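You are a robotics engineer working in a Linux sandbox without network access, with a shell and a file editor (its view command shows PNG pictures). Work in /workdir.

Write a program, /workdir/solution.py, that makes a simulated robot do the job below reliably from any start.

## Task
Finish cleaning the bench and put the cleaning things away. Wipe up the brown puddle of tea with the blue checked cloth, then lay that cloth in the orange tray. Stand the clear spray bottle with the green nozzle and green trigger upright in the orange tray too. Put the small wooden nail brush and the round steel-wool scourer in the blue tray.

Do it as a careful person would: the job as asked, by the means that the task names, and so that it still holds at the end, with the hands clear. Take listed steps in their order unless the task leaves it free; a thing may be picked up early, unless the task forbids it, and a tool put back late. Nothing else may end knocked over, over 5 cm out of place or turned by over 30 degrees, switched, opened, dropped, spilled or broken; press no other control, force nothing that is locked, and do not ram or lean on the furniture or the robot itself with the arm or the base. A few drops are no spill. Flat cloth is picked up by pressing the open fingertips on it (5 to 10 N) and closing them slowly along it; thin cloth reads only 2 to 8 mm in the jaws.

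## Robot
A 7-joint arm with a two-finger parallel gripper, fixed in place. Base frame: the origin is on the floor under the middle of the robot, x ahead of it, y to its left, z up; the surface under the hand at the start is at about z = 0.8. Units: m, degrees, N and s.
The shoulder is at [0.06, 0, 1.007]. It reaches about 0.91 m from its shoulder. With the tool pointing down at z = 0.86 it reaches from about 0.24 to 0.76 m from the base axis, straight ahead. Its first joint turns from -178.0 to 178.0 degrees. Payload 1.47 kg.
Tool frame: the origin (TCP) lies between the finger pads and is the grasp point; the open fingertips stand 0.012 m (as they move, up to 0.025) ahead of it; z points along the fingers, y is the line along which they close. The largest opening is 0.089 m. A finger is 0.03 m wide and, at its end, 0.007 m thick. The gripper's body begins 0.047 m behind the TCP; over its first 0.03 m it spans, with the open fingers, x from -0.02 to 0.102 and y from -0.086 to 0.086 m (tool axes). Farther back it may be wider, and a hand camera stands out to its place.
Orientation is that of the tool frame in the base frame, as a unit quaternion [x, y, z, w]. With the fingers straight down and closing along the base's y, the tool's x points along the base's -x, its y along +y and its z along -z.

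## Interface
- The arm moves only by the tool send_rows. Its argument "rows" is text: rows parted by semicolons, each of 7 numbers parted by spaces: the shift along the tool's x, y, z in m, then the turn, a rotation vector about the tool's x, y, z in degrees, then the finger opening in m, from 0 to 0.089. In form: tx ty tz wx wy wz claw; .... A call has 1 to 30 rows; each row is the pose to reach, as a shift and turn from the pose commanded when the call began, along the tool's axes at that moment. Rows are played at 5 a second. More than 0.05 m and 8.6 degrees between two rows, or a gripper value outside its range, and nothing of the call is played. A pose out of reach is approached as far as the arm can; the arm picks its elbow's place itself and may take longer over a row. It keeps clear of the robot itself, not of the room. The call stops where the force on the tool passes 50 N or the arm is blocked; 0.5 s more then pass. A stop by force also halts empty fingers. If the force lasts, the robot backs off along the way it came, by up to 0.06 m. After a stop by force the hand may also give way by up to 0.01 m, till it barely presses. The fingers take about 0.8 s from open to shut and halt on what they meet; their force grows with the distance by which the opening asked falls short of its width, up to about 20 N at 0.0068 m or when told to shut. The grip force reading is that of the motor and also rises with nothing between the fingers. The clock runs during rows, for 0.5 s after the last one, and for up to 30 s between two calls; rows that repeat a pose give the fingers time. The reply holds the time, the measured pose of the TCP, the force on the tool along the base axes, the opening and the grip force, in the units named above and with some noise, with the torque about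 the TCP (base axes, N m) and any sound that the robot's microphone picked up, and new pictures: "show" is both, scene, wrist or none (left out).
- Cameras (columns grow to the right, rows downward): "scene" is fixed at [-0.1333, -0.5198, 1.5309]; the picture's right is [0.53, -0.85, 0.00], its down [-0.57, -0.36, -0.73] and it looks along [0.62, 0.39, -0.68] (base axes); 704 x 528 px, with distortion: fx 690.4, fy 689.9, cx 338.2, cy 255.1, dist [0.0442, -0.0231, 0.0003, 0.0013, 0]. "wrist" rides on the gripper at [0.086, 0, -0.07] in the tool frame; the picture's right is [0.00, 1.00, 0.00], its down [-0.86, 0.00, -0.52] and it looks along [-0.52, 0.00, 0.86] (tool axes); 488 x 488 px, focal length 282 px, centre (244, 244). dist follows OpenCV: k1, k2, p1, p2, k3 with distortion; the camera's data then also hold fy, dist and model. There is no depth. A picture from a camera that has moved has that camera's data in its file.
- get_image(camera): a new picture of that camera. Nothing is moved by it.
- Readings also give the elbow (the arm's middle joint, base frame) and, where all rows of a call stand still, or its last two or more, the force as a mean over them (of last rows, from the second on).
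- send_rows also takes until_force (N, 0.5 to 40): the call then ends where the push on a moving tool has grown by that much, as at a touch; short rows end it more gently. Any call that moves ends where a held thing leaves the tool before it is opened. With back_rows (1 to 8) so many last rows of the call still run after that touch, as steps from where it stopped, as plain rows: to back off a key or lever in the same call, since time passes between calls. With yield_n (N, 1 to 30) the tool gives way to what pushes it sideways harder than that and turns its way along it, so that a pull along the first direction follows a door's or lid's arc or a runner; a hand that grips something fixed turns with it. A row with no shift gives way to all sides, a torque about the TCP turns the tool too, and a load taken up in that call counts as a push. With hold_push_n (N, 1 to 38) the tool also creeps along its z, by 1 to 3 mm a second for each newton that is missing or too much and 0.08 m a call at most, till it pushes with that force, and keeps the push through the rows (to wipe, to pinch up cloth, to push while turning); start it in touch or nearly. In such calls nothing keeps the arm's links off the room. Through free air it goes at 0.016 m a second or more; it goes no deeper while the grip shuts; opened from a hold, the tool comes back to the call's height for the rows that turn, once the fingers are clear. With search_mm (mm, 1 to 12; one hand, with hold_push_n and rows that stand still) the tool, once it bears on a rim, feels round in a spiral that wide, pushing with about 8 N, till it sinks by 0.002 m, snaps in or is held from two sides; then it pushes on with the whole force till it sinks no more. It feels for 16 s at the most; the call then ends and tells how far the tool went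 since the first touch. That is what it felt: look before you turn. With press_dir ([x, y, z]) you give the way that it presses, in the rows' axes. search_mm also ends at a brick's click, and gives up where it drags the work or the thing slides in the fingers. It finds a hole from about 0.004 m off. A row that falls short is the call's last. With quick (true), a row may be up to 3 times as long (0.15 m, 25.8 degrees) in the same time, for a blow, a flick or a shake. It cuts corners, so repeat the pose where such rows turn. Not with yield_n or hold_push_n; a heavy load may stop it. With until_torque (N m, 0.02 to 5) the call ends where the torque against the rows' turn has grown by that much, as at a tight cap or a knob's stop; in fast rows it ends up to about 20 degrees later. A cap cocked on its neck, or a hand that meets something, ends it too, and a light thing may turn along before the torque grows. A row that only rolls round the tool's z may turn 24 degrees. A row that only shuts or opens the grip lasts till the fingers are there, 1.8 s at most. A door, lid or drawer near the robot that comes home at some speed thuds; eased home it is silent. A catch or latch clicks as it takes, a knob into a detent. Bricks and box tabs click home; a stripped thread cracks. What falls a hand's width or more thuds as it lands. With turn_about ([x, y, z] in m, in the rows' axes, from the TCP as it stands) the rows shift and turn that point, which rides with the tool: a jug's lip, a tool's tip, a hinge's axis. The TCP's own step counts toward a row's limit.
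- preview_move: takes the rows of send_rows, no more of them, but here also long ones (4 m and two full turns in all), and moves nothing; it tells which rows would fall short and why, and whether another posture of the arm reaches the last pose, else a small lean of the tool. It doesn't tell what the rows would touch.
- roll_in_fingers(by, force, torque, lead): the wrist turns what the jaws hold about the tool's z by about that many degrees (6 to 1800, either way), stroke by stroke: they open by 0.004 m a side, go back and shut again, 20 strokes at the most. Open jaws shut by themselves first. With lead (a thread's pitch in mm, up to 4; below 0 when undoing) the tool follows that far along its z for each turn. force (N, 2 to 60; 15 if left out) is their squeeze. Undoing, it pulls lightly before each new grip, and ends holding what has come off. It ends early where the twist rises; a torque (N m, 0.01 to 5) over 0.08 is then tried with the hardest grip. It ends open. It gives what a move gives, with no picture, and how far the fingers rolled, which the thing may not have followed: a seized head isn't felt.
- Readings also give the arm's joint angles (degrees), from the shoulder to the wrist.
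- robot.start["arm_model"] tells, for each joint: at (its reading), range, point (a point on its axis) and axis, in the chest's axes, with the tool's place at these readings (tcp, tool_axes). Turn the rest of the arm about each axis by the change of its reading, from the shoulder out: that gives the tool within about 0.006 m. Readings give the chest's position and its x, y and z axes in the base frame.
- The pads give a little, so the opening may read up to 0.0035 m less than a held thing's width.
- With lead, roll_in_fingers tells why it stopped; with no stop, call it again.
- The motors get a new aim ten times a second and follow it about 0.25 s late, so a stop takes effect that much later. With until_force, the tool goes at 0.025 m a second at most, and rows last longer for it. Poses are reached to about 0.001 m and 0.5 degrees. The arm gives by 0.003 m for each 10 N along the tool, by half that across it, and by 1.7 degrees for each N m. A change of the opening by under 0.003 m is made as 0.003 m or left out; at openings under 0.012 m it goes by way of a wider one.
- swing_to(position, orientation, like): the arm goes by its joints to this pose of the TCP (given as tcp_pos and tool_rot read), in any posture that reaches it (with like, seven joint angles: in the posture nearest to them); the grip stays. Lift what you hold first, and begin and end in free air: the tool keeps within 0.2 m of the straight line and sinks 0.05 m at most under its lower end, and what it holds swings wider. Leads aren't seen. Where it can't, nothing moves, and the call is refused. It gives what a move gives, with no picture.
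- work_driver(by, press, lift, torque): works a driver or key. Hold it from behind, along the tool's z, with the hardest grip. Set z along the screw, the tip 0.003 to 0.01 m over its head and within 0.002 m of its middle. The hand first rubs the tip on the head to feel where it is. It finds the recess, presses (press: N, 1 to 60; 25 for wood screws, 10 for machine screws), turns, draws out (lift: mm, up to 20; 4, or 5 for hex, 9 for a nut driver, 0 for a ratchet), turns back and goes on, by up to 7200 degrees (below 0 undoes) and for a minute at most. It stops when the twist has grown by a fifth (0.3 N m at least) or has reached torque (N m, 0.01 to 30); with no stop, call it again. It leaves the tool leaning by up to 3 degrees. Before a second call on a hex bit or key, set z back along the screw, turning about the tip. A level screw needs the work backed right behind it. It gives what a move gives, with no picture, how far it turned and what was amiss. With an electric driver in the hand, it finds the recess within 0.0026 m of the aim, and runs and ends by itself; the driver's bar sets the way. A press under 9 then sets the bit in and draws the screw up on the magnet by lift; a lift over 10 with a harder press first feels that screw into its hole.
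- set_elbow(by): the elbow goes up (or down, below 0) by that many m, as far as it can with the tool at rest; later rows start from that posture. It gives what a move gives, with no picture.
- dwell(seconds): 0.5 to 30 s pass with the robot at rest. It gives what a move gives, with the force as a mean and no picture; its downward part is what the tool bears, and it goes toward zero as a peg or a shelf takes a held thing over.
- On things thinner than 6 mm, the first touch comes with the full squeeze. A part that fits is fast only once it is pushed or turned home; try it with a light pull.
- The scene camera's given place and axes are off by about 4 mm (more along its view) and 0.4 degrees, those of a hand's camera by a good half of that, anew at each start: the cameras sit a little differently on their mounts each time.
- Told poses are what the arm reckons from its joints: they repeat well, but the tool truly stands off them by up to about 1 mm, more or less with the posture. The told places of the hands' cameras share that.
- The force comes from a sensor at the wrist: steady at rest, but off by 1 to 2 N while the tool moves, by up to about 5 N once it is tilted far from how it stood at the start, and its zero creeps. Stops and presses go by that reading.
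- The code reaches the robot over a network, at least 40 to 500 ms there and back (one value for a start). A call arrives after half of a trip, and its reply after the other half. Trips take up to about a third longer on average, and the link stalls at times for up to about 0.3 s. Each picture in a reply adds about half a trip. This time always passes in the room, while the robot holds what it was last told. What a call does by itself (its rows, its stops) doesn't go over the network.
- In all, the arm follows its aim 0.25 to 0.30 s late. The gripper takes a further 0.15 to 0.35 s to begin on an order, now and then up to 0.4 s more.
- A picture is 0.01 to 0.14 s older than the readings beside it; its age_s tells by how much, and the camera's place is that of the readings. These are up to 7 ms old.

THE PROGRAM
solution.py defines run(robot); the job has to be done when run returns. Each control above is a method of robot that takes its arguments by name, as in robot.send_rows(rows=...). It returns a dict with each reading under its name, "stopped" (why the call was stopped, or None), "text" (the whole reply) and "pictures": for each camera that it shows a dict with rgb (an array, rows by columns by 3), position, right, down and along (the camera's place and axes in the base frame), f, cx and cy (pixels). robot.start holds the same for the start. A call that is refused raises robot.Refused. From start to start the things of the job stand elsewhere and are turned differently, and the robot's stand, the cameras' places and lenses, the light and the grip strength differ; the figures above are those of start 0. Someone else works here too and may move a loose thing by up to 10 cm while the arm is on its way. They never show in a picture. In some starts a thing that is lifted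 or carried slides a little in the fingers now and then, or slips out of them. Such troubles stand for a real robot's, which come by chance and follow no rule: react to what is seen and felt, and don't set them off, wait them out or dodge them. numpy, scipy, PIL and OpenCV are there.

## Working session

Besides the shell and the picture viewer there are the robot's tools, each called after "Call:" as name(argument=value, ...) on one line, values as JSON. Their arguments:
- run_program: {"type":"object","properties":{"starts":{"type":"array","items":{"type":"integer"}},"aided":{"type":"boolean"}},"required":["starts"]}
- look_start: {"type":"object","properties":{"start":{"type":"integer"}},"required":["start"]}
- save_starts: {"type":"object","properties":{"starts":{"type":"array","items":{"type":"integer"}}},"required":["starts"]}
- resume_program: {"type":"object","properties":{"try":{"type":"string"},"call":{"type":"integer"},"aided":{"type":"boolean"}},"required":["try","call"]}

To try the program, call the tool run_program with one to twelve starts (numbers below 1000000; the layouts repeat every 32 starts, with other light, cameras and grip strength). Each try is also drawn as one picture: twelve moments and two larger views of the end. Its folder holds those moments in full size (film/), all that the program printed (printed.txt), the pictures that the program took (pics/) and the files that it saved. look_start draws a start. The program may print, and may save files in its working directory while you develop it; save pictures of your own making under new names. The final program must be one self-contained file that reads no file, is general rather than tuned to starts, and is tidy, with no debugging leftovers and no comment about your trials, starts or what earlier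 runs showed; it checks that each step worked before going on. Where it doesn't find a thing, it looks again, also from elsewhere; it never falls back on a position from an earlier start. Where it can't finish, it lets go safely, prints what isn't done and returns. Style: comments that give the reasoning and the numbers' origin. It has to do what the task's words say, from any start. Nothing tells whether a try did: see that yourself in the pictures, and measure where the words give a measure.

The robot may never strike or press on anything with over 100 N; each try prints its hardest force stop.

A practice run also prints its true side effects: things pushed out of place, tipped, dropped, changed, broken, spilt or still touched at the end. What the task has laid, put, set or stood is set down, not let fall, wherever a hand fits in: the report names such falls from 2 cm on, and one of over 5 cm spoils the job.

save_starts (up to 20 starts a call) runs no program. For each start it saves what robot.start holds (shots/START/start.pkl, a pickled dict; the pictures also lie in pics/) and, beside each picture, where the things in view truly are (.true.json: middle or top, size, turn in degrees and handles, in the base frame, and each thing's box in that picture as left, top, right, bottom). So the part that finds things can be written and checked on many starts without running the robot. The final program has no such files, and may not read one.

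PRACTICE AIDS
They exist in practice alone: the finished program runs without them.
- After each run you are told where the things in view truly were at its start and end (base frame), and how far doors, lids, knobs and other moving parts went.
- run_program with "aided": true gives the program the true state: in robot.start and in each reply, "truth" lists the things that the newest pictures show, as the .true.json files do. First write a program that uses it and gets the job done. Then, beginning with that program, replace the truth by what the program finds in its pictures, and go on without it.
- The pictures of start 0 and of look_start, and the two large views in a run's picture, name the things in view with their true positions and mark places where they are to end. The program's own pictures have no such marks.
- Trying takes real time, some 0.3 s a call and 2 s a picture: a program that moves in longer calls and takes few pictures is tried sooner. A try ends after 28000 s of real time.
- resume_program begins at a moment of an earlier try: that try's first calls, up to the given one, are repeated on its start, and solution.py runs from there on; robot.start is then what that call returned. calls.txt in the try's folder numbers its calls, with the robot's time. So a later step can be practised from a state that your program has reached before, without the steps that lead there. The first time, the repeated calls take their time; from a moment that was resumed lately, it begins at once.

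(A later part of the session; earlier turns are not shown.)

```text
go t 10.5 p [0.3963, 0.1275, 1.3002] F [-0.6, -0.1, 0.2] gap 0.0889 0.1 q [41.6, -30.9, -11.0, 96.9, -9.8, 88.3, 8.2] stop None
go t 12.5 p [0.4147, -0.0567, 1.2998] F [0.4, 0.6, -0.1] gap 0.0889 0.1 q [29.3, -33.1, -19.4, 96.1, -18.6, 91.1, 15.5] stop None
go t 14.6 p [0.3467, -0.2174, 1.3009] F [-0.4, 0.2, 0.2] gap 0.0889 0.1 q [17.0, -36.5, -25.5, 95.2, -27.3, 94.6, 22.5] stop None
go t 16.6 p [0.2158, -0.3242, 1.2995] F [-0.2, 0.0, 0.0] gap 0.0889 0.1 q [5.8, -42.1, -29.3, 94.8, -37.1, 99.9, 29.9] stop None
go t 18.9 p [0.376, -0.4869, 1.2702] F [0.6, -0.4, 0.3] gap 0.0889 0.0 q [57.2, -18.6, -94.5, 71.6, -26.4, 77.1, 13.9] stop None
go t 21.9 p [0.5331, -0.336, 1.27] F [-0.1, -0.4, 0.1] gap 0.0889 0.1 q [77.6, -18.0, -94.1, 72.4, -25.5, 76.2, 13.2] stop None
go t 24.2 p [0.6239, -0.1311, 1.2698] F [-0.4, 0.2, 0.4] gap 0.0889 0.1 q [99.5, -17.3, -94.5, 72.6, -24.7, 76.1, 12.9] stop None
go t 26.5 p [0.6326, 0.0883, 1.2705] F [-0.3, 0.2, 0.2] gap 0.0889 0.1 q [121.2, -16.9, -94.7, 72.8, -24.2, 75.6, 12.6] stop None
go t 29.5 p [0.5596, 0.2969, 1.2706] F [-0.2, -0.3, 0.4] gap 0.0889 0.1 q [145.1, -17.5, -96.1, 71.8, -24.7, 76.3, 12.8] stop None
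go t 33.1 p [0.42, 0.0062, 1.2982] F [-0.1, 0.1, 0.2] gap 0.0889 0.0 q [69.4, -58.3, -22.4, 115.6, -52.2, 84.5, 39.0] stop None
swing t 36.3 p [0.4202, 0.0065, 1.2985] F [-0.5, 0.0, 0.4] gap 0.0889 0.0 q [20.2, -47.2, -8.7, 119.4, -15.6, 63.0, 12.2] stop None

start 11: the program ran to its end; ended at 35 s after 26 calls; force stops 0; side effects: none; picture: runs/006_start11/film.png
truly, at the start (base frame, m): checked cloth middle [0.417, -0.229, 0.803], its own corners [[0.484, -0.291, 0.805], [0.487, -0.287, 0.806], [0.469, -0.289, 0.809], [0.468, -0.284, 0.808]], 26% lying open; tray top [0.368, 0.281, 0.804], turned 83.0 degrees; green-topped spray bottle middle [0.4, -0.41, 0.907], turned -90.0 degrees; nail brush middle [0.644, -0.097, 0.817], turned -58.0 degrees; tray top [0.81, 0.01, 0.804], turned -90.0 degrees; steel scourer middle [0.594, -0.537, 0.817], turned -33.0 degrees; green nozzle middle [0.4, -0.356, 1.064], turned to 0.0 degrees (shut 0.0, open 90.0); spray head middle [0.4, -0.408, 0.941], turned -90.0 degrees; green trigger middle [0.4, -0.356, 1.028], turned to -0.0 degrees (shut 0.0, open 30.0)
truly, at the end (base frame, m): checked cloth middle [0.417, -0.229, 0.803], its own corners [[0.484, -0.291, 0.805], [0.487, -0.287, 0.806], [0.469, -0.289, 0.809], [0.468, -0.284, 0.808]], 26% lying open; tray top [0.368, 0.281, 0.804], turned 83.0 degrees; green-topped spray bottle middle [0.4, -0.41, 0.907], turned -90.0 degrees; nail brush middle [0.644, -0.097, 0.817], turned -58.0 degrees; tray top [0.81, 0.01, 0.804], turned -90.0 degrees; steel scourer middle [0.594, -0.537, 0.817], turned -33.0 degrees
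truly, parts that move: green nozzle turns from 0 (shut) to 90 (open) degrees: 0 at the start, 0 to 0 on the way, 0 at the end; green trigger turns from 0 (shut) to 30 (open) degrees: -0 at the start, -0 to -0 on the way, -0 at the end; kitchen cleaner trigger turns from 0 (shut) to 20 (open) degrees: -0 at the start, -0 to -0 on the way, -0 at the end; blue nozzle turns from 0 (shut) to 90 (open) degrees: 0 at the start, 0 to 0 on the way, 0 at the end; blue trigger turns from 0 (shut) to 30 (open) degrees: -0 at the start, -0 to -0 on the way, -0 at the end
start t 0.0 p [0.271, -0.3871, 1.0796] F [0.0, 0.0, 0.0] gap 0.089 0.1 q [-59.3, -7.4, -1.9, 106.6, -0.2, 80.8, 118.8] stop None
go t 1.5 p [0.2703, -0.3866, 1.2198] F [0.3, -0.3, -0.2] gap 0.089 0.0 q [-58.3, 0.4, -3.2, 74.0, 0.1, 105.5, 118.5] stop None
go t 5.4 p [0.2707, -0.3871, 1.22] F [-0.1, 0.1, 0.2] gap 0.089 0.1 q [-56.5, 0.8, -5.0, 73.4, 0.1, 105.9, 0.0] stop None
go t 10.0 p [0.3111, 0.2585, 1.3007] F [-0.2, -0.1, 0.1] gap 0.089 0.0 q [-9.8, -36.8, 26.0, 95.0, 28.0, 95.0, -22.9] stop None
go t 11.9 p [0.3963, 0.1265, 1.2998] F [-0.2, -0.2, 0.3] gap 0.089 0.2 q [-18.9, -33.6, 19.6, 96.5, 19.6, 90.8, -16.1] stop None
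go t 14.0 p [0.4154, -0.0572, 1.3008] F [-0.2, 0.3, 0.2] gap 0.089 0.0 q [-31.3, -30.6, 11.8, 96.4, 10.3, 88.9, -8.5] stop None
go t 16.1 p [0.3459, -0.2176, 1.3008] F [0.5, -0.3, 0.1] gap 0.089 0.0 q [-42.6, -30.0, 2.8, 97.1, 2.5, 87.5, -2.2] stop None
go t 18.2 p [0.2159, -0.3242, 1.3016] F [0.0, 0.2, 0.3] gap 0.089 0.0 q [-54.1, -29.5, -5.5, 96.2, -4.6, 88.4, 4.0] stop None
go t 20.6 p [0.3749, -0.4882, 1.2686] F [0.8, -0.3, -0.4] gap 0.089 0.0 q [-50.4, 4.5, -7.1, 72.8, 0.1, 73.0, 0.2] stop None
go t 23.1 p [0.532, -0.3331, 1.2711] F [-0.3, 0.0, 0.4] gap 0.089 0.0 q [-37.9, 3.3, 2.9, 74.4, -0.4, 72.0, -0.2] stop None
go t 25.4 p [0.6245, -0.1331, 1.2712] F [0.4, 0.2, 0.0] gap 0.089 0.0 q [-25.2, 4.4, 12.7, 72.9, -1.0, 72.9, 0.6] stop None
go t 27.6 p [0.6332, 0.0889, 1.2691] F [-0.3, 0.2, 0.5] gap 0.089 0.0 q [-12.1, 4.1, 22.6, 73.9, -2.6, 72.1, 1.4] stop None
go t 29.9 p [0.559, 0.2956, 1.2704] F [-0.1, 0.1, 0.9] gap 0.089 0.0 q [0.9, 5.1, 32.6, 72.7, -3.9, 73.2, 2.2] stop None
go t 32.8 p [0.4207, 0.0044, 1.299] F [0.0, -0.3, 0.5] gap 0.089 0.0 q [-14.7, -46.5, 6.9, 119.2, 12.9, 62.7, -9.8] stop None
swing t 34.8 p [0.4206, 0.0049, 1.2987] F [-0.1, -0.2, -0.2] gap 0.089 0.2 q [0.7, -45.9, -0.1, 119.4, 0.4, 61.6, -0.1] stop None

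start 12: the program ran to its end; ended at 46 s after 27 calls; force stops 0; side effects: none; picture: runs/006_start12/film.png
truly, at the start (base frame, m): checked cloth middle [0.367, -0.229, 0.803], its own corners [[0.434, -0.291, 0.805], [0.437, -0.287, 0.806], [0.419, -0.289, 0.809], [0.418, -0.284, 0.808]], 26% lying open; tray top [0.389, 0.212, 0.804], turned 140.0 degrees; green-topped spray bottle middle [0.35, -0.41, 0.907], turned -90.0 degrees; nail brush middle [0.531, -0.228, 0.817], turned 157.0 degrees; tray top [0.729, -0.008, 0.804], turned 170.0 degrees; steel scourer middle [0.614, -0.382, 0.817], turned 64.0 degrees; green nozzle middle [0.35, -0.356, 1.064], turned to 0.0 degrees (shut 0.0, open 90.0); green trigger middle [0.35, -0.355, 1.028], turned to -0.0 degrees (shut 0.0, open 30.0); spray head middle [0.35, -0.408, 0.941], turned -90.0 degrees; spray head middle [0.788, -0.03, 0.945], turned 163.0 degrees; plastic tray middle [0.389, 0.212, 0.826], turned 140.0 degrees; checked cloth middle [0.341, 0.239, 0.807], its own corners [[0.251, 0.227, 0.809], [0.252, 0.223, 0.81], [0.261, 0.238, 0.813], [0.266, 0.236, 0.813]], 27% lying open
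truly, at the end (base frame, m): checked cloth middle [0.367, -0.229, 0.803], its own corners [[0.434, -0.291, 0.805], [0.437, -0.287, 0.806], [0.419, -0.289, 0.809], [0.418, -0.284, 0.808]], 26% lying open; tray top [0.389, 0.212, 0.804], turned 140.0 degrees; green-topped spray bottle middle [0.35, -0.41, 0.907], turned -90.0 degrees; nail brush middle [0.531, -0.228, 0.817], turned 157.0 degrees; tray top [0.729, -0.008, 0.804], turned 170.0 degrees; steel scourer middle [0.614, -0.382, 0.817], turned 64.0 degrees; green nozzle middle [0.35, -0.356, 1.064], turned to 0.0 degrees (shut 0.0, open 90.0)
truly, parts that move: green nozzle turns from 0 (shut) to 90 (open) degrees: 0 at the start, 0 to 0 on the way, 0 at the end; green trigger turns from 0 (shut) to 30 (open) degrees: -0 at the start, -0 to -0 on the way, -0 at the end; kitchen cleaner trigger turns from 0 (shut) to 20 (open) degrees: -0 at the start, -0 to -0 on the way, -0 at the end; soap dispenser pump slides from 0 (shut) to 13 (open) mm: -0 at the start, -0 to -0 on the way, -0 at the end; blue nozzle turns from 0 (shut) to 90 (open) degrees: 0 at the start, 0 to 0 on the way, 0 at the end; blue trigger turns from 0 (shut) to 30 (open) degrees: -0 at the start, -0 to -0 on the way, -0 at the end
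start t 0.0 p [0.4131, -0.0309, 1.1453] F [0.0, 0.0, 0.0] gap 0.0887 0.1 q [-88.8, -47.0, 47.3, 106.1, 34.2, 106.7, 138.7] stop None
go t 1.2 p [0.4126, -0.0304, 1.2206] F [0.1, -0.3, 0.2] gap 0.0887 0.0 q [-92.0, -38.2, 47.7, 88.8, 30.5, 115.5, 143.1] stop None
go t 8.0 p [0.4129, -0.0314, 1.2208] F [0.1, 0.2, -0.2] gap 0.0887 0.0 q [-46.9, -20.1, 29.6, 91.1, 10.5, 106.2, -10.7] stop None
go t 10.7 p [0.3171, 0.253, 1.2989] F [0.4, 0.0, -0.3] gap 0.0887 0.0 q [-17.8, -39.1, 28.1, 95.0, 31.8, 96.9, -26.0] stop None
go t 13.3 p [0.4001, 0.1181, 1.3006] F [0.1, -0.2, 0.9] gap 0.0887 0.0 q [-24.1, -33.6, 21.4, 95.6, 21.3, 92.1, -17.4] stop None
go t 16.2 p [0.4134, -0.0659, 1.2997] F [0.2, 0.2, 0.0] gap 0.0887 0.1 q [-35.7, -31.3, 13.1, 96.9, 12.1, 88.7, -10.0] stop None
go t 18.9 p [0.341, -0.2259, 1.3005] F [-0.4, -0.4, 0.1] gap 0.0887 0.0 q [-47.0, -29.5, 4.5, 96.5, 3.8, 88.1, -3.2] stop None
go t 21.9 p [0.2087, -0.3276, 1.3007] F [-0.3, -0.3, 0.1] gap 0.0887 0.3 q [-58.4, -29.8, -3.9, 96.9, -3.3, 87.8, 2.8] stop None
go t 25.6 p [0.3606, -0.4953, 1.271] F [-0.7, -0.2, -0.1] gap 0.0887 0.0 q [-54.5, 3.9, -4.6, 73.5, 0.3, 72.5, -0.3] stop None
go t 29.4 p [0.5255, -0.3483, 1.2676] F [-0.2, -0.3, 0.0] gap 0.0887 0.1 q [-41.5, 4.5, 5.3, 73.0, -1.0, 72.8, 0.8] stop None
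go t 32.4 p [0.62, -0.1466, 1.2707] F [-0.2, -0.4, 0.0] gap 0.0887 0.1 q [-28.5, 4.0, 14.9, 73.6, -1.5, 72.5, 0.6] stop None
go t 35.5 p [0.6344, 0.0745, 1.2707] F [-0.1, -0.2, 0.2] gap 0.0887 0.1 q [-15.4, 4.2, 24.7, 73.7, -2.8, 72.4, 1.8] stop None
go t 38.5 p [0.5646, 0.2825, 1.27] F [0.4, 0.2, 0.1] gap 0.0887 0.2 q [-2.6, 4.4, 34.3, 73.8, -3.3, 72.5, 1.6] stop None
go t 42.9 p [0.422, -0.0031, 1.3] F [-0.4, 0.0, -0.2] gap 0.0887 0.0 q [-12.7, -46.0, 5.6, 118.9, 9.9, 62.4, -7.7] stop None
swing t 45.9 p [0.4226, -0.0025, 1.3] F [0.0, -0.1, 0.2] gap 0.0887 0.0 q [-0.5, -45.4, 0.0, 119.0, 0.1, 61.6, 0.0] stop None

start 14: the program ran to its end; ended at 39 s after 27 calls; force stops 0; side effects: none; picture: runs/006_start14/film.png
truly, at the start (base frame, m): checked cloth middle [0.417, -0.229, 0.803], its own corners [[0.484, -0.291, 0.805], [0.487, -0.287, 0.806], [0.469, -0.289, 0.809], [0.468, -0.284, 0.808]], 26% lying open; tray top [0.378, 0.208, 0.804], turned 96.0 degrees; green-topped spray bottle middle [0.4, -0.41, 0.907], turned -90.0 degrees; nail brush middle [0.541, -0.111, 0.817], turned -101.0 degrees; tray top [0.81, 0.01, 0.804], turned -90.0 degrees; steel scourer middle [0.614, -0.33, 0.817], turned 164.0 degrees; green nozzle middle [0.4, -0.356, 1.064], turned to 0.0 degrees (shut 0.0, open 90.0); green trigger middle [0.4, -0.356, 1.028], turned to -0.0 degrees (shut 0.0, open 30.0); spray head middle [0.4, -0.408, 0.941], turned -90.0 degrees; plastic tray middle [0.378, 0.208, 0.826], turned 96.0 degrees; checked cloth middle [0.362, 0.26, 0.807], its own corners [[0.289, 0.314, 0.809], [0.287, 0.31, 0.81], [0.304, 0.315, 0.813], [0.306, 0.31, 0.813]], 26% lying open
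truly, at the end (base frame, m): checked cloth middle [0.417, -0.229, 0.803], its own corners [[0.484, -0.291, 0.805], [0.487, -0.287, 0.806], [0.469, -0.289, 0.809], [0.468, -0.284, 0.808]], 26% lying open; tray top [0.378, 0.208, 0.804], turned 96.0 degrees; green-topped spray bottle middle [0.4, -0.41, 0.907], turned -90.0 degrees; nail brush middle [0.541, -0.111, 0.817], turned -101.0 degrees; tray top [0.81, 0.01, 0.804], turned -90.0 degrees; steel scourer middle [0.614, -0.33, 0.817], turned 164.0 degrees; green nozzle middle [0.4, -0.356, 1.064], turned to 0.0 degrees (shut 0.0, open 90.0)
truly, parts that move: green nozzle turns from 0 (shut) to 90 (open) degrees: 0 at the start, 0 to 0 on the way, 0 at the end; green trigger turns from 0 (shut) to 30 (open) degrees: -0 at the start, -0 to -0 on the way, -0 at the end; kitchen cleaner trigger turns from 0 (shut) to 20 (open) degrees: -0 at the start, -0 to -0 on the way, -0 at the end; blue trigger turns from 0 (shut) to 30 (open) degrees: -0 at the start, -0 to -0 on the way, -0 at the end; blue nozzle turns from 0 (shut) to 90 (open) degrees: 0 at the start, 0 to 0 on the way, 0 at the end
start t 0.0 p [0.3611, -0.0685, 1.1067] F [0.0, 0.0, 0.0] gap 0.0888 0.0 q [-105.6, -67.7, 41.5, 118.3, 42.8, 115.4, 114.7] stop None
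go t 1.5 p [0.3605, -0.068, 1.2205] F [0.2, 0.0, -0.3] gap 0.0888 0.1 q [-110.6, -53.2, 38.2, 93.7, 37.8, 126.0, 119.4] stop None
go t 7.5 p [0.3597, -0.0684, 1.2203] F [0.2, -0.2, -0.1] gap 0.0888 0.0 q [-59.6, -30.1, 27.5, 97.5, 14.6, 109.2, -17.6] stop None
go t 10.6 p [0.3107, 0.2587, 1.2996] F [0.0, -1.1, -0.2] gap 0.0888 0.1 q [-10.4, -37.3, 26.4, 95.3, 28.3, 94.9, -23.2] stop None
go t 12.6 p [0.3969, 0.1281, 1.2998] F [-0.5, -0.8, -0.1] gap 0.0888 0.1 q [-21.2, -33.7, 21.0, 96.1, 20.6, 91.3, -16.9] stop None
go t 15.6 p [0.4167, -0.0579, 1.2992] F [-0.2, -0.9, 0.3] gap 0.0888 0.1 q [-32.9, -30.7, 12.5, 96.6, 11.3, 88.8, -9.5] stop None
go t 17.8 p [0.3461, -0.2177, 1.3012] F [-0.3, -0.6, 0.1] gap 0.0888 0.1 q [-44.3, -29.5, 3.7, 96.4, 3.3, 88.3, -2.8] stop None
go t 20.2 p [0.2162, -0.3233, 1.2999] F [-0.1, 0.2, 0.0] gap 0.0888 0.1 q [-55.4, -29.8, -4.7, 96.8, -4.2, 88.1, 3.7] stop None
go t 22.6 p [0.3741, -0.4878, 1.2727] F [-0.6, 0.0, 1.1] gap 0.0888 0.2 q [-51.6, 4.3, -6.0, 72.8, 0.4, 72.7, -0.4] stop None
go t 25.8 p [0.5333, -0.3361, 1.2686] F [-0.3, -0.5, 0.1] gap 0.0888 0.1 q [-39.0, 4.1, 3.9, 73.7, -0.5, 72.2, 0.5] stop None
go t 28.2 p [0.6237, -0.1321, 1.2708] F [-0.4, -0.6, -0.2] gap 0.0888 0.0 q [-26.0, 4.2, 13.8, 73.2, -1.3, 72.8, 0.5] stop None
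go t 30.7 p [0.6335, 0.0876, 1.2703] F [-0.3, -1.1, -0.1] gap 0.0888 0.2 q [-13.2, 4.1, 23.5, 73.9, -2.1, 72.0, 1.2] stop None
go t 33.1 p [0.5574, 0.2971, 1.2705] F [-0.2, -0.8, -0.2] gap 0.0888 0.2 q [0.1, 4.8, 33.5, 73.2, -4.0, 72.8, 2.3] stop None
go t 36.9 p [0.4225, 0.005, 1.2996] F [-0.5, -1.5, 0.0] gap 0.0888 0.0 q [-10.4, -45.8, 5.0, 119.0, 9.4, 62.1, -7.3] stop None
swing t 39.0 p [0.4233, 0.0053, 1.2997] F [-0.6, -1.4, 0.1] gap 0.0888 0.1 q [0.5, -45.4, 0.0, 119.1, 0.6, 61.4, -0.5] stop None

start 15: the program ran to its end; ended at 35 s after 27 calls; force stops 0; side effects: none; picture: runs/006_start15/film.png
truly, at the start (base frame, m): checked cloth middle [0.417, -0.229, 0.803], its own corners [[0.484, -0.291, 0.805], [0.487, -0.287, 0.806], [0.469, -0.289, 0.809], [0.468, -0.284, 0.808]], 26% lying open; tray top [0.395, 0.186, 0.804], turned -99.0 degrees; green-topped spray bottle middle [0.4, -0.41, 0.907], turned -90.0 degrees; nail brush middle [0.605, -0.541, 0.817], turned -89.0 degrees; tray top [0.81, 0.01, 0.804], turned -90.0 degrees; steel scourer middle [0.574, -0.227, 0.817], turned -103.0 degrees; green nozzle middle [0.4, -0.356, 1.064], turned to 0.0 degrees (shut 0.0, open 90.0); green trigger middle [0.4, -0.356, 1.028], turned to -0.0 degrees (shut 0.0, open 30.0); spray head middle [0.4, -0.408, 0.941], turned -90.0 degrees; checked cloth middle [0.397, 0.131, 0.807], its own corners [[0.453, 0.06, 0.809], [0.456, 0.063, 0.81], [0.438, 0.063, 0.813], [0.438, 0.068, 0.813]], 27% lying open; sponge middle [0.74, -0.21, 0.816]; plastic tray middle [0.395, 0.186, 0.826], turned -99.0 degrees
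truly, at the end (base frame, m): checked cloth middle [0.417, -0.229, 0.803], its own corners [[0.484, -0.291, 0.805], [0.487, -0.287, 0.806], [0.469, -0.289, 0.809], [0.468, -0.284, 0.808]], 26% lying open; tray top [0.395, 0.186, 0.804], turned -99.0 degrees; green-topped spray bottle middle [0.4, -0.41, 0.907], turned -90.0 degrees; nail brush middle [0.605, -0.541, 0.817], turned -89.0 degrees; tray top [0.81, 0.01, 0.804], turned -90.0 degrees; steel scourer middle [0.574, -0.227, 0.817], turned -103.0 degrees; green nozzle middle [0.4, -0.356, 1.064], turned to 0.0 degrees (shut 0.0, open 90.0)
truly, parts that move: green nozzle turns from 0 (shut) to 90 (open) degrees: 0 at the start, 0 to 0 on the way, 0 at the end; green trigger turns from 0 (shut) to 30 (open) degrees: -0 at the start, -0 to -0 on the way, -0 at the end; kitchen cleaner trigger turns from 0 (shut) to 20 (open) degrees: -0 at the start, -0 to -0 on the way, -0 at the end; blue nozzle turns from 0 (shut) to 90 (open) degrees: 0 at the start, 0 to 0 on the way, 0 at the end; blue trigger turns from 0 (shut) to 30 (open) degrees: -0 at the start, -0 to -0 on the way, -0 at the end
start t 0.0 p [0.3866, -0.1711, 1.0719] F [0.0, 0.0, 0.0] gap 0.0888 0.1 q [-36.3, -21.6, 7.0, 120.9, 2.6, 80.6, 149.8] stop None
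go t 1.4 p [0.3864, -0.1711, 1.22] F [0.3, -0.1, -0.4] gap 0.0888 0.2 q [-36.5, -13.9, 6.9, 88.9, 1.7, 104.8, 150.6] stop None
go t 7.1 p [0.3867, -0.1706, 1.2194] F [0.1, 0.1, 0.1] gap 0.0888 0.1 q [-18.1, -14.2, -7.2, 89.3, -2.0, 104.5, 2.1] stop None
go t 10.3 p [0.3124, 0.2575, 1.3036] F [0.3, -0.7, 0.5] gap 0.0888 0.0 q [7.8, -32.7, 19.1, 95.5, 18.3, 90.9, -15.2] stop None
go t 12.1 p [0.3964, 0.1265, 1.2986] F [-0.1, 0.0, -0.1] gap 0.0888 0.0 q [-3.4, -31.0, 12.5, 96.8, 11.7, 89.0, -9.6] stop None
go t 14.1 p [0.4152, -0.0571, 1.3001] F [0.0, -0.1, -0.2] gap 0.0888 0.2 q [-14.4, -29.7, 2.8, 96.9, 2.6, 87.8, -2.1] stop None
go t 16.0 p [0.3449, -0.2185, 1.3007] F [-1.1, -0.3, 0.0] gap 0.0888 0.0 q [-25.1, -30.1, -6.5, 96.8, -5.8, 88.1, 4.7] stop None
go t 17.9 p [0.2174, -0.323, 1.3005] F [0.1, 0.1, 0.3] gap 0.0888 0.0 q [-35.6, -31.4, -14.7, 96.3, -13.7, 89.6, 11.5] stop None
go t 20.8 p [0.3737, -0.4878, 1.2711] F [-0.2, 0.0, -0.1] gap 0.0888 0.0 q [-33.2, 4.7, -26.0, 73.0, 2.7, 72.8, -1.3] stop None
go t 22.8 p [0.5333, -0.3338, 1.2707] F [-0.3, -0.3, 0.4] gap 0.0888 0.1 q [-21.1, 4.2, -15.1, 73.1, 1.2, 72.9, -0.7] stop None
go t 25.6 p [0.6239, -0.1338, 1.2684] F [-0.2, -0.1, -0.3] gap 0.0888 0.0 q [-9.4, 3.7, -4.2, 74.2, 0.3, 72.0, -0.2] stop None
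go t 27.7 p [0.6326, 0.0884, 1.2712] F [0.0, -0.2, 0.0] gap 0.0888 0.1 q [2.4, 4.1, 6.7, 73.1, -0.1, 72.8, -0.1] stop None
go t 29.9 p [0.5587, 0.2974, 1.2695] F [0.0, -0.3, -0.1] gap 0.0888 0.1 q [14.5, 4.4, 17.8, 73.3, -2.3, 72.6, 1.3] stop None
go t 33.3 p [0.4203, 0.0054, 1.2987] F [-0.2, -0.4, -0.2] gap 0.0888 0.1 q [-0.8, -46.2, 0.7, 119.8, 1.5, 61.2, -0.9] stop None
swing t 35.3 p [0.4202, 0.0053, 1.2986] F [-0.3, -0.4, -0.3] gap 0.0888 0.0 q [0.8, -46.2, -0.1, 119.8, 0.2, 61.2, 0.1] stop None

start 21: the program ran to its end; ended at 39 s after 27 calls; force stops 0; side effects: none; picture: runs/006_start21/film.png
truly, at the start (base frame, m): checked cloth middle [0.421, 0.169, 0.803], its own corners [[0.512, 0.172, 0.805], [0.512, 0.177, 0.806], [0.501, 0.163, 0.809], [0.496, 0.166, 0.808]], 26% lying open; tray top [0.172, 0.503, 0.804], turned -138.0 degrees; green-topped spray bottle middle [0.537, 0.029, 0.907], turned -45.0 degrees; nail brush middle [0.433, 0.364, 0.817], turned -164.0 degrees; tray top [0.534, 0.594, 0.804], turned 34.0 degrees; steel scourer middle [0.665, 0.075, 0.817], turned -45.0 degrees; green nozzle middle [0.499, 0.066, 1.064], turned to 0.0 degrees (shut 0.0, open 90.0); green trigger middle [0.499, 0.067, 1.028], turned to -0.0 degrees (shut 0.0, open 30.0); spray head middle [0.536, 0.03, 0.941], turned -45.0 degrees; blue nozzle middle [0.431, 0.545, 1.068], turned to 0.0 degrees (shut 0.0, open 90.0); blue trigger middle [0.431, 0.544, 1.032], turned to -0.0 degrees (shut 0.0, open 30.0); spray head middle [0.477, 0.569, 0.945], turned 27.0 degrees
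truly, at the end (base frame, m): checked cloth middle [0.421, 0.169, 0.803], its own corners [[0.512, 0.172, 0.805], [0.512, 0.177, 0.806], [0.501, 0.163, 0.809], [0.496, 0.166, 0.808]], 26% lying open; tray top [0.172, 0.503, 0.804], turned -138.0 degrees; green-topped spray bottle middle [0.537, 0.029, 0.907], turned -45.0 degrees; nail brush middle [0.433, 0.364, 0.817], turned -164.0 degrees; tray top [0.534, 0.594, 0.804], turned 34.0 degrees; steel scourer middle [0.665, 0.075, 0.817], turned -45.0 degrees; blue nozzle middle [0.431, 0.545, 1.068], turned to 0.0 degrees (shut 0.0, open 90.0); green nozzle middle [0.499, 0.066, 1.064], turned to 0.0 degrees (shut 0.0, open 90.0); blue trigger middle [0.431, 0.544, 1.032], turned to -0.0 degrees (shut 0.0, open 30.0); green trigger middle [0.499, 0.067, 1.028], turned to -0.0 degrees (shut 0.0, open 30.0); spray head middle [0.477, 0.569, 0.945], turned 27.0 degrees; spray head middle [0.536, 0.03, 0.941], turned -45.0 degrees
truly, parts that move: green nozzle turns from 0 (shut) to 90 (open) degrees: 0 at the start, 0 to 0 on the way, 0 at the end; green trigger turns from 0 (shut) to 30 (open) degrees: -0 at the start, -0 to -0 on the way, -0 at the end; blue nozzle turns from 0 (shut) to 90 (open) degrees: 0 at the start, 0 to 0 on the way, 0 at the end; blue trigger turns from 0 (shut) to 30 (open) degrees: -0 at the start, -0 to -0 on the way, -0 at the end; kitchen cleaner trigger turns from 0 (shut) to 20 (open) degrees: -0 at the start, -0 to -0 on the way, -0 at the end
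start t 0.0 p [0.363, 0.1473, 1.1293] F [0.0, 0.0, 0.0] gap 0.0887 0.0 q [70.1, -31.7, -30.3, 114.4, -15.5, 93.7, -137.3] stop None
go t 1.3 p [0.3626, 0.1471, 1.2198] F [0.2, -0.4, -0.2] gap 0.0887 0.0 q [71.0, -24.3, -29.8, 93.8, -12.5, 107.3, -140.3] stop None
go t 7.2 p [0.363, 0.1473, 1.2197] F [0.3, -0.1, -0.1] gap 0.0887 0.1 q [39.3, -19.9, -9.4, 94.0, -3.2, 105.6, 3.3] stop None
go t 11.1 p [0.0201, 0.3589, 1.3002] F [1.7, 0.2, 1.1] gap 0.0887 0.0 q [113.8, -30.1, -9.2, 96.7, -8.5, 88.2, 7.0] stop None
go t 13.3 p [0.1751, 0.341, 1.2993] F [0.8, 0.1, 0.8] gap 0.0887 0.2 q [104.0, -32.3, -16.9, 96.7, -15.5, 89.6, 12.8] stop None
go t 15.7 p [0.3303, 0.2373, 1.3003] F [0.1, -0.3, 0.1] gap 0.0887 0.0 q [91.4, -35.2, -24.1, 95.2, -24.8, 93.8, 20.5] stop None
go t 18.0 p [0.41, 0.0834, 1.3002] F [0.2, -0.2, -0.1] gap 0.0887 0.0 q [79.1, -40.2, -28.6, 94.7, -34.0, 98.3, 27.7] stop None
go t 20.2 p [0.409, -0.0844, 1.2992] F [-0.9, -0.2, -0.6] gap 0.0887 0.0 q [65.7, -45.7, -30.3, 94.2, -42.9, 104.2, 34.6] stop None
go t 22.7 p [0.6368, -0.0656, 1.2696] F [-0.2, -0.3, -1.0] gap 0.0887 0.0 q [109.5, -29.4, -82.7, 70.0, -42.0, 83.4, 20.7] stop None
go t 25.1 p [0.6195, 0.1531, 1.269] F [0.0, -0.3, 0.0] gap 0.0887 0.1 q [129.4, -26.6, -84.4, 71.5, -38.8, 80.9, 19.5] stop None
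go t 27.6 p [0.52, 0.3517, 1.2699] F [0.6, -0.5, 0.2] gap 0.0887 0.0 q [150.4, -25.2, -85.2, 71.9, -36.5, 79.9, 18.4] stop None
go t 30.1 p [0.3543, 0.4998, 1.2705] F [0.9, 0.0, 0.7] gap 0.0887 0.1 q [172.0, -23.6, -87.0, 72.1, -33.8, 78.6, 17.5] stop None
go t 32.2 p [0.2343, 0.5418, 1.2716] F [1.3, -0.1, 1.1] gap 0.0887 0.0 q [175.6, -13.6, -89.6, 76.0, -19.2, 73.7, 10.5] stop None
go t 34.9 p [0.2836, 0.2811, 1.2992] F [0.6, -0.2, 0.6] gap 0.0887 0.2 q [116.0, -57.3, -21.9, 116.1, -49.7, 81.9, 37.0] stop None
swing t 38.4 p [0.2839, 0.2811, 1.2993] F [1.0, -0.2, 0.9] gap 0.0887 0.0 q [35.6, -46.8, 7.0, 119.3, 13.0, 62.8, -10.5] stop None

start 22: the program ran to its end; ended at 37 s after 27 calls; force stops 0; side effects: none; picture: runs/006_start22/film.png
truly, at the start (base frame, m): checked cloth middle [0.317, -0.179, 0.803], its own corners [[0.384, -0.241, 0.805], [0.387, -0.237, 0.806], [0.369, -0.239, 0.809], [0.368, -0.234, 0.808]], 26% lying open; tray top [0.358, 0.312, 0.804], turned 74.0 degrees; green-topped spray bottle middle [0.3, -0.36, 0.907], turned -90.0 degrees; nail brush middle [0.45, -0.293, 0.817], turned -111.0 degrees; tray top [0.676, 0.041, 0.804], turned 172.0 degrees; steel scourer middle [0.623, -0.314, 0.817], turned 149.0 degrees; green nozzle middle [0.3, -0.306, 1.064], turned to 0.0 degrees (shut 0.0, open 90.0); green trigger middle [0.3, -0.305, 1.028], turned to -0.0 degrees (shut 0.0, open 30.0); spray head middle [0.3, -0.358, 0.941], turned -90.0 degrees; spray head middle [0.736, 0.021, 0.945], turned 165.0 degrees; sponge middle [0.64, -0.16, 0.816]; kitchen cleaner trigger middle [0.767, -0.236, 1.025], turned to -0.0 degrees (shut 0.0, open 20.0); blue nozzle middle [0.785, 0.008, 1.068], turned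 to 0.0 degrees (shut 0.0, open 90.0); blue trigger middle [0.786, 0.008, 1.032], turned to -0.0 degrees (shut 0.0, open 30.0); blue-topped spray bottle middle [0.733, 0.022, 0.911], turned 165.0 degrees; plastic tray middle [0.676, 0.041, 0.826], turned 172.0 degrees
truly, at the end (base frame, m): checked cloth middle [0.317, -0.179, 0.803], its own corners [[0.384, -0.241, 0.805], [0.387, -0.237, 0.806], [0.369, -0.239, 0.809], [0.368, -0.234, 0.808]], 26% lying open; tray top [0.358, 0.312, 0.804], turned 74.0 degrees; green-topped spray bottle middle [0.3, -0.36, 0.907], turned -90.0 degrees; nail brush middle [0.45, -0.293, 0.817], turned -111.0 degrees; tray top [0.676, 0.041, 0.804], turned 172.0 degrees; steel scourer middle [0.623, -0.314, 0.817], turned 149.0 degrees; spray head middle [0.736, 0.021, 0.945], turned 165.0 degrees; blue nozzle middle [0.785, 0.008, 1.068], turned to 0.0 degrees (shut 0.0, open 90.0); green trigger middle [0.3, -0.305, 1.028], turned to -0.0 degrees (shut 0.0, open 30.0)
truly, parts that move: green nozzle turns from 0 (shut) to 90 (open) degrees: 0 at the start, 0 to 0 on the way, 0 at the end; green trigger turns from 0 (shut) to 30 (open) degrees: -0 at the start, -0 to -0 on the way, -0 at the end; kitchen cleaner trigger turns from 0 (shut) to 20 (open) degrees: -0 at the start, -0 to -0 on the way, -0 at the end; blue nozzle turns from 0 (shut) to 90 (open) degrees: 0 at the start, 0 to 0 on the way, 0 at the end; blue trigger turns from 0 (shut) to 30 (open) degrees: -0 at the start, -0 to -0 on the way, -0 at the end; soap dispenser pump slides from 0 (shut) to 13 (open) mm: -0 at the start, -0 to -0 on the way, -0 at the end
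start t 0.0 p [0.4291, -0.1023, 1.0946] F [0.0, 0.0, 0.0] gap 0.0889 0.0 q [-35.6, -19.2, 16.4, 114.5, 5.4, 84.0, 159.4] stop None
go t 1.5 p [0.4283, -0.103, 1.2203] F [0.2, -0.1, 0.0] gap 0.0889 0.0 q [-35.8, -11.8, 16.4, 86.4, 3.4, 104.7, 161.1] stop None
go t 7.5 p [0.4288, -0.1029, 1.2211] F [-0.1, 0.0, 0.2] gap 0.0889 0.1 q [-18.8, -11.3, 2.4, 86.4, 0.9, 104.5, -0.7] stop None
go t 10.5 p [0.2975, 0.2714, 1.2999] F [-0.1, -0.3, 0.1] gap 0.0889 0.2 q [2.3, -34.3, 22.9, 95.4, 22.9, 92.7, -18.8] stop None
go t 12.5 p [0.3895, 0.1449, 1.3001] F [-0.2, -0.4, 0.2] gap 0.0889 0.1 q [-7.1, -31.4, 16.0, 96.0, 14.7, 90.1, -12.0] stop None
go t 14.8 p [0.417, -0.0388, 1.2992] F [-0.2, -0.3, -0.1] gap 0.0889 0.1 q [-19.8, -30.4, 7.3, 97.2, 6.4, 87.8, -5.1] stop None
go t 17.2 p [0.3588, -0.2025, 1.3002] F [-0.1, -0.2, -0.1] gap 0.0889 0.0 q [-29.8, -29.7, -2.4, 97.1, -1.9, 87.4, 1.4] stop None
go t 19.4 p [0.2328, -0.3149, 1.2994] F [-0.2, -0.3, -0.1] gap 0.0889 0.1 q [-40.2, -30.5, -11.1, 96.6, -10.0, 88.9, 8.2] stop None
go t 22.0 p [0.3988, -0.4712, 1.2699] F [-0.2, -0.6, -0.3] gap 0.0889 0.0 q [-37.8, 4.8, -18.0, 72.4, 2.2, 73.4, -1.2] stop None
go t 24.4 p [0.5514, -0.3089, 1.2702] F [0.0, -0.1, -0.2] gap 0.0889 0.1 q [-25.3, 4.2, -7.2, 73.3, 0.2, 72.5, -0.2] stop None
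go t 26.8 p [0.6309, -0.103, 1.2696] F [0.2, -0.9, -0.7] gap 0.0889 0.1 q [-13.1, 4.1, 3.3, 73.3, -0.6, 72.6, 0.5] stop None
go t 29.2 p [0.6279, 0.1193, 1.2715] F [-0.2, -0.3, 0.0] gap 0.0889 0.0 q [-0.9, 4.3, 13.8, 73.0, -1.3, 72.6, 0.6] stop None
go t 31.6 p [0.5419, 0.3228, 1.2705] F [-0.2, 0.5, 0.4] gap 0.0889 0.1 q [11.3, 4.3, 24.4, 73.5, -2.6, 72.4, 1.3] stop None
go t 34.8 p [0.419, 0.0234, 1.2993] F [-0.1, -0.4, -0.1] gap 0.0889 0.0 q [-4.2, -46.3, 3.6, 119.5, 6.6, 61.8, -5.3] stop None
swing t 36.7 p [0.4192, 0.0234, 1.2993] F [0.1, -0.5, -0.3] gap 0.0889 0.1 q [3.3, -46.1, 0.2, 119.5, 0.5, 61.5, -0.6] stop None

start 24: the program ran to its end; ended at 41 s after 27 calls; force stops 0; side effects: none; picture: runs/006_start24/film.png
truly, at the start (base frame, m): checked cloth middle [0.317, -0.279, 0.803], its own corners [[0.384, -0.341, 0.805], [0.387, -0.337, 0.806], [0.369, -0.339, 0.809], [0.368, -0.334, 0.808]], 26% lying open; tray top [0.355, 0.158, 0.804], turned -52.0 degrees; green-topped spray bottle middle [0.3, -0.46, 0.907], turned -90.0 degrees; nail brush middle [0.457, -0.377, 0.817], turned 153.0 degrees; tray top [0.732, -0.045, 0.804], turned -180.0 degrees; steel scourer middle [0.51, -0.229, 0.817], turned -154.0 degrees; checked cloth middle [0.396, 0.122, 0.807], its own corners [[0.487, 0.115, 0.809], [0.487, 0.12, 0.81], [0.475, 0.107, 0.813], [0.47, 0.11, 0.813]], 27% lying open; plastic tray middle [0.355, 0.158, 0.826], turned -52.0 degrees; spray head middle [0.794, -0.056, 0.945], turned 173.0 degrees; green nozzle middle [0.3, -0.406, 1.064], turned to 0.0 degrees (shut 0.0, open 90.0); blue nozzle middle [0.845, -0.063, 1.068], turned to 0.0 degrees (shut 0.0, open 90.0); measuring jug middle [0.675, 0.2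, 0.872], turned 110.0 degrees; green trigger middle [0.3, -0.405, 1.028], turned to -0.0 degrees (shut 0.0, open 30.0); blue trigger middle [0.846, -0.063, 1.032], turned to -0.0 degrees (shut 0.0, open 30.0); blue-topped spray bottle middle [0.792, -0.056, 0.911], turned 173.0 degrees; plastic tray middle [0.732, -0.045, 0.826], turned -180.0 degrees
truly, at the end (base frame, m): checked cloth middle [0.317, -0.279, 0.803], its own corners [[0.384, -0.341, 0.805], [0.387, -0.337, 0.806], [0.369, -0.339, 0.809], [0.368, -0.334, 0.808]], 26% lying open; tray top [0.355, 0.158, 0.804], turned -52.0 degrees; green-topped spray bottle middle [0.3, -0.46, 0.907], turned -90.0 degrees; nail brush middle [0.457, -0.377, 0.817], turned 153.0 degrees; tray top [0.732, -0.045, 0.804], turned -180.0 degrees; steel scourer middle [0.51, -0.229, 0.817], turned -154.0 degrees
truly, parts that move: green nozzle turns from 0 (shut) to 90 (open) degrees: 0 at the start, 0 to 0 on the way, 0 at the end; blue nozzle turns from 0 (shut) to 90 (open) degrees: 0 at the start, 0 to 0 on the way, 0 at the end; green trigger turns from 0 (shut) to 30 (open) degrees: -0 at the start, -0 to -0 on the way, -0 at the end; blue trigger turns from 0 (shut) to 30 (open) degrees: -0 at the start, -0 to -0 on the way, -0 at the end; kitchen cleaner trigger turns from 0 (shut) to 20 (open) degrees: -0 at the start, -0 to -0 on the way, -0 at the end; soap dispenser pump slides from 0 (shut) to 13 (open) mm: -0 at the start, -0 to -0 on the way, -0 at the end
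start t 0.0 p [0.4365, -0.0202, 1.133] F [0.0, 0.0, 0.0] gap 0.089 0.1 q [-88.9, -45.2, 51.7, 105.3, 35.0, 103.7, 142.3] stop None
go t 1.4 p [0.4365, -0.0197, 1.2206] F [-0.2, 0.5, 0.3] gap 0.089 0.1 q [-93.6, -35.2, 53.3, 85.0, 30.4, 114.3, 147.6] stop None
go t 8.1 p [0.4366, -0.0199, 1.2206] F [0.0, -0.1, 0.4] gap 0.089 0.0 q [-51.1, -16.2, 36.5, 87.0, 10.2, 105.8, -9.8] stop None
go t 11.1 p [0.3313, 0.2377, 1.2994] F [0.1, 0.1, 0.6] gap 0.089 0.0 q [-16.7, -37.5, 26.9, 95.0, 29.0, 95.5, -23.8] stop None
go t 13.4 p [0.4058, 0.1002, 1.3002] F [-0.2, 0.0, 0.3] gap 0.089 0.0 q [-27.3, -33.8, 21.4, 95.8, 21.7, 92.0, -17.6] stop None
go t 15.9 p [0.4091, -0.0864, 1.2994] F [-0.1, 0.1, 0.0] gap 0.089 0.0 q [-39.2, -31.1, 13.1, 96.7, 12.3, 89.1, -10.2] stop None
go t 18.5 p [0.3273, -0.2396, 1.3018] F [-0.2, 0.0, 0.4] gap 0.089 0.1 q [-50.5, -30.1, 4.6, 96.9, 4.0, 87.7, -3.0] stop None
go t 21.2 p [0.1903, -0.3363, 1.3] F [-0.1, 0.0, 0.1] gap 0.089 0.0 q [-61.6, -29.7, -3.7, 96.9, -3.6, 87.7, 2.7] stop None
go t 24.1 p [0.3346, -0.5116, 1.2692] F [-0.7, 0.2, 0.3] gap 0.089 0.0 q [-57.4, 4.4, -4.8, 72.9, 0.5, 72.9, -0.2] stop None
go t 26.8 p [0.5048, -0.3713, 1.2713] F [-0.5, -0.1, -0.1] gap 0.089 0.0 q [-44.4, 3.9, 4.9, 73.5, -0.5, 72.4, 0.1] stop None
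go t 29.5 p [0.6128, -0.1781, 1.2703] F [-0.1, 0.0, 0.2] gap 0.089 0.1 q [-31.3, 4.4, 14.6, 73.1, -1.8, 72.6, 1.2] stop None
go t 32.2 p [0.6382, 0.0422, 1.2699] F [0.0, 0.5, 0.0] gap 0.089 0.1 q [-18.1, 4.4, 24.2, 73.4, -2.8, 72.6, 1.6] stop None
go t 35.0 p [0.579, 0.2563, 1.2708] F [0.0, 0.0, 0.0] gap 0.089 0.1 q [-5.0, 4.6, 33.9, 73.4, -3.5, 72.7, 1.7] stop None
go t 38.5 p [0.4197, -0.0243, 1.2991] F [-0.3, 0.2, 0.1] gap 0.089 0.1 q [-16.3, -46.4, 5.5, 119.3, 10.6, 62.3, -8.3] stop None
swing t 41.2 p [0.42, -0.0243, 1.2994] F [-0.1, -0.1, 0.4] gap 0.089 0.1 q [-3.4, -45.9, -0.4, 119.4, 0.2, 61.6, -0.3] stop None

start 27: the program ran to its end; ended at 40 s after 27 calls; force stops 0; side effects: none; picture: runs/006_start27/film.png
truly, at the start (base frame, m): checked cloth middle [0.317, -0.229, 0.803], its own corners [[0.384, -0.291, 0.805], [0.387, -0.287, 0.806], [0.369, -0.289, 0.809], [0.368, -0.284, 0.808]], 26% lying open; tray top [0.332, 0.256, 0.804], turned 170.0 degrees; green-topped spray bottle middle [0.3, -0.41, 0.907], turned -90.0 degrees; nail brush middle [0.429, -0.382, 0.817], turned -178.0 degrees; tray top [0.754, 0.001, 0.804], turned -178.0 degrees; steel scourer middle [0.467, -0.503, 0.817], turned 122.0 degrees; green nozzle middle [0.3, -0.356, 1.064], turned to 0.0 degrees (shut 0.0, open 90.0); green trigger middle [0.3, -0.355, 1.028], turned to -0.0 degrees (shut 0.0, open 30.0); spray head middle [0.3, -0.408, 0.941], turned -90.0 degrees; sponge middle [0.64, -0.21, 0.816]; kitchen cleaner trigger middle [0.767, -0.286, 1.025], turned to -0.0 degrees (shut 0.0, open 20.0); spray head middle [0.816, -0.009, 0.945], turned 175.0 degrees; plastic tray middle [0.754, 0.001, 0.826], turned -178.0 degrees; blue-topped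 spray bottle middle [0.814, -0.008, 0.911], turned 175.0 degrees; blue trigger middle [0.868, -0.013, 1.032], turned to -0.0 degrees (shut 0.0, open 30.0); kitchen cleaner middle [0.78, -0.32, 0.935], turned -70.0 degrees
truly, at the end (base frame, m): checked cloth middle [0.317, -0.229, 0.803], its own corners [[0.384, -0.291, 0.805], [0.387, -0.287, 0.806], [0.369, -0.289, 0.809], [0.368, -0.284, 0.808]], 26% lying open; tray top [0.332, 0.256, 0.804], turned 170.0 degrees; green-topped spray bottle middle [0.3, -0.41, 0.907], turned -90.0 degrees; nail brush middle [0.429, -0.382, 0.817], turned -178.0 degrees; tray top [0.754, 0.001, 0.804], turned -178.0 degrees; steel scourer middle [0.467, -0.503, 0.817], turned 122.0 degrees; green nozzle middle [0.3, -0.356, 1.064], turned to 0.0 degrees (shut 0.0, open 90.0)
truly, parts that move: green nozzle turns from 0 (shut) to 90 (open) degrees: 0 at the start, 0 to 0 on the way, 0 at the end; green trigger turns from 0 (shut) to 30 (open) degrees: -0 at the start, -0 to -0 on the way, -0 at the end; kitchen cleaner trigger turns from 0 (shut) to 20 (open) degrees: -0 at the start, -0 to -0 on the way, -0 at the end; blue trigger turns from 0 (shut) to 30 (open) degrees: -0 at the start, -0 to -0 on the way, -0 at the end; soap dispenser pump slides from 0 (shut) to 13 (open) mm: -0 at the start, -0 to -0 on the way, -0 at the end; blue nozzle turns from 0 (shut) to 90 (open) degrees: 0 at the start, 0 to 0 on the way, 0 at the end
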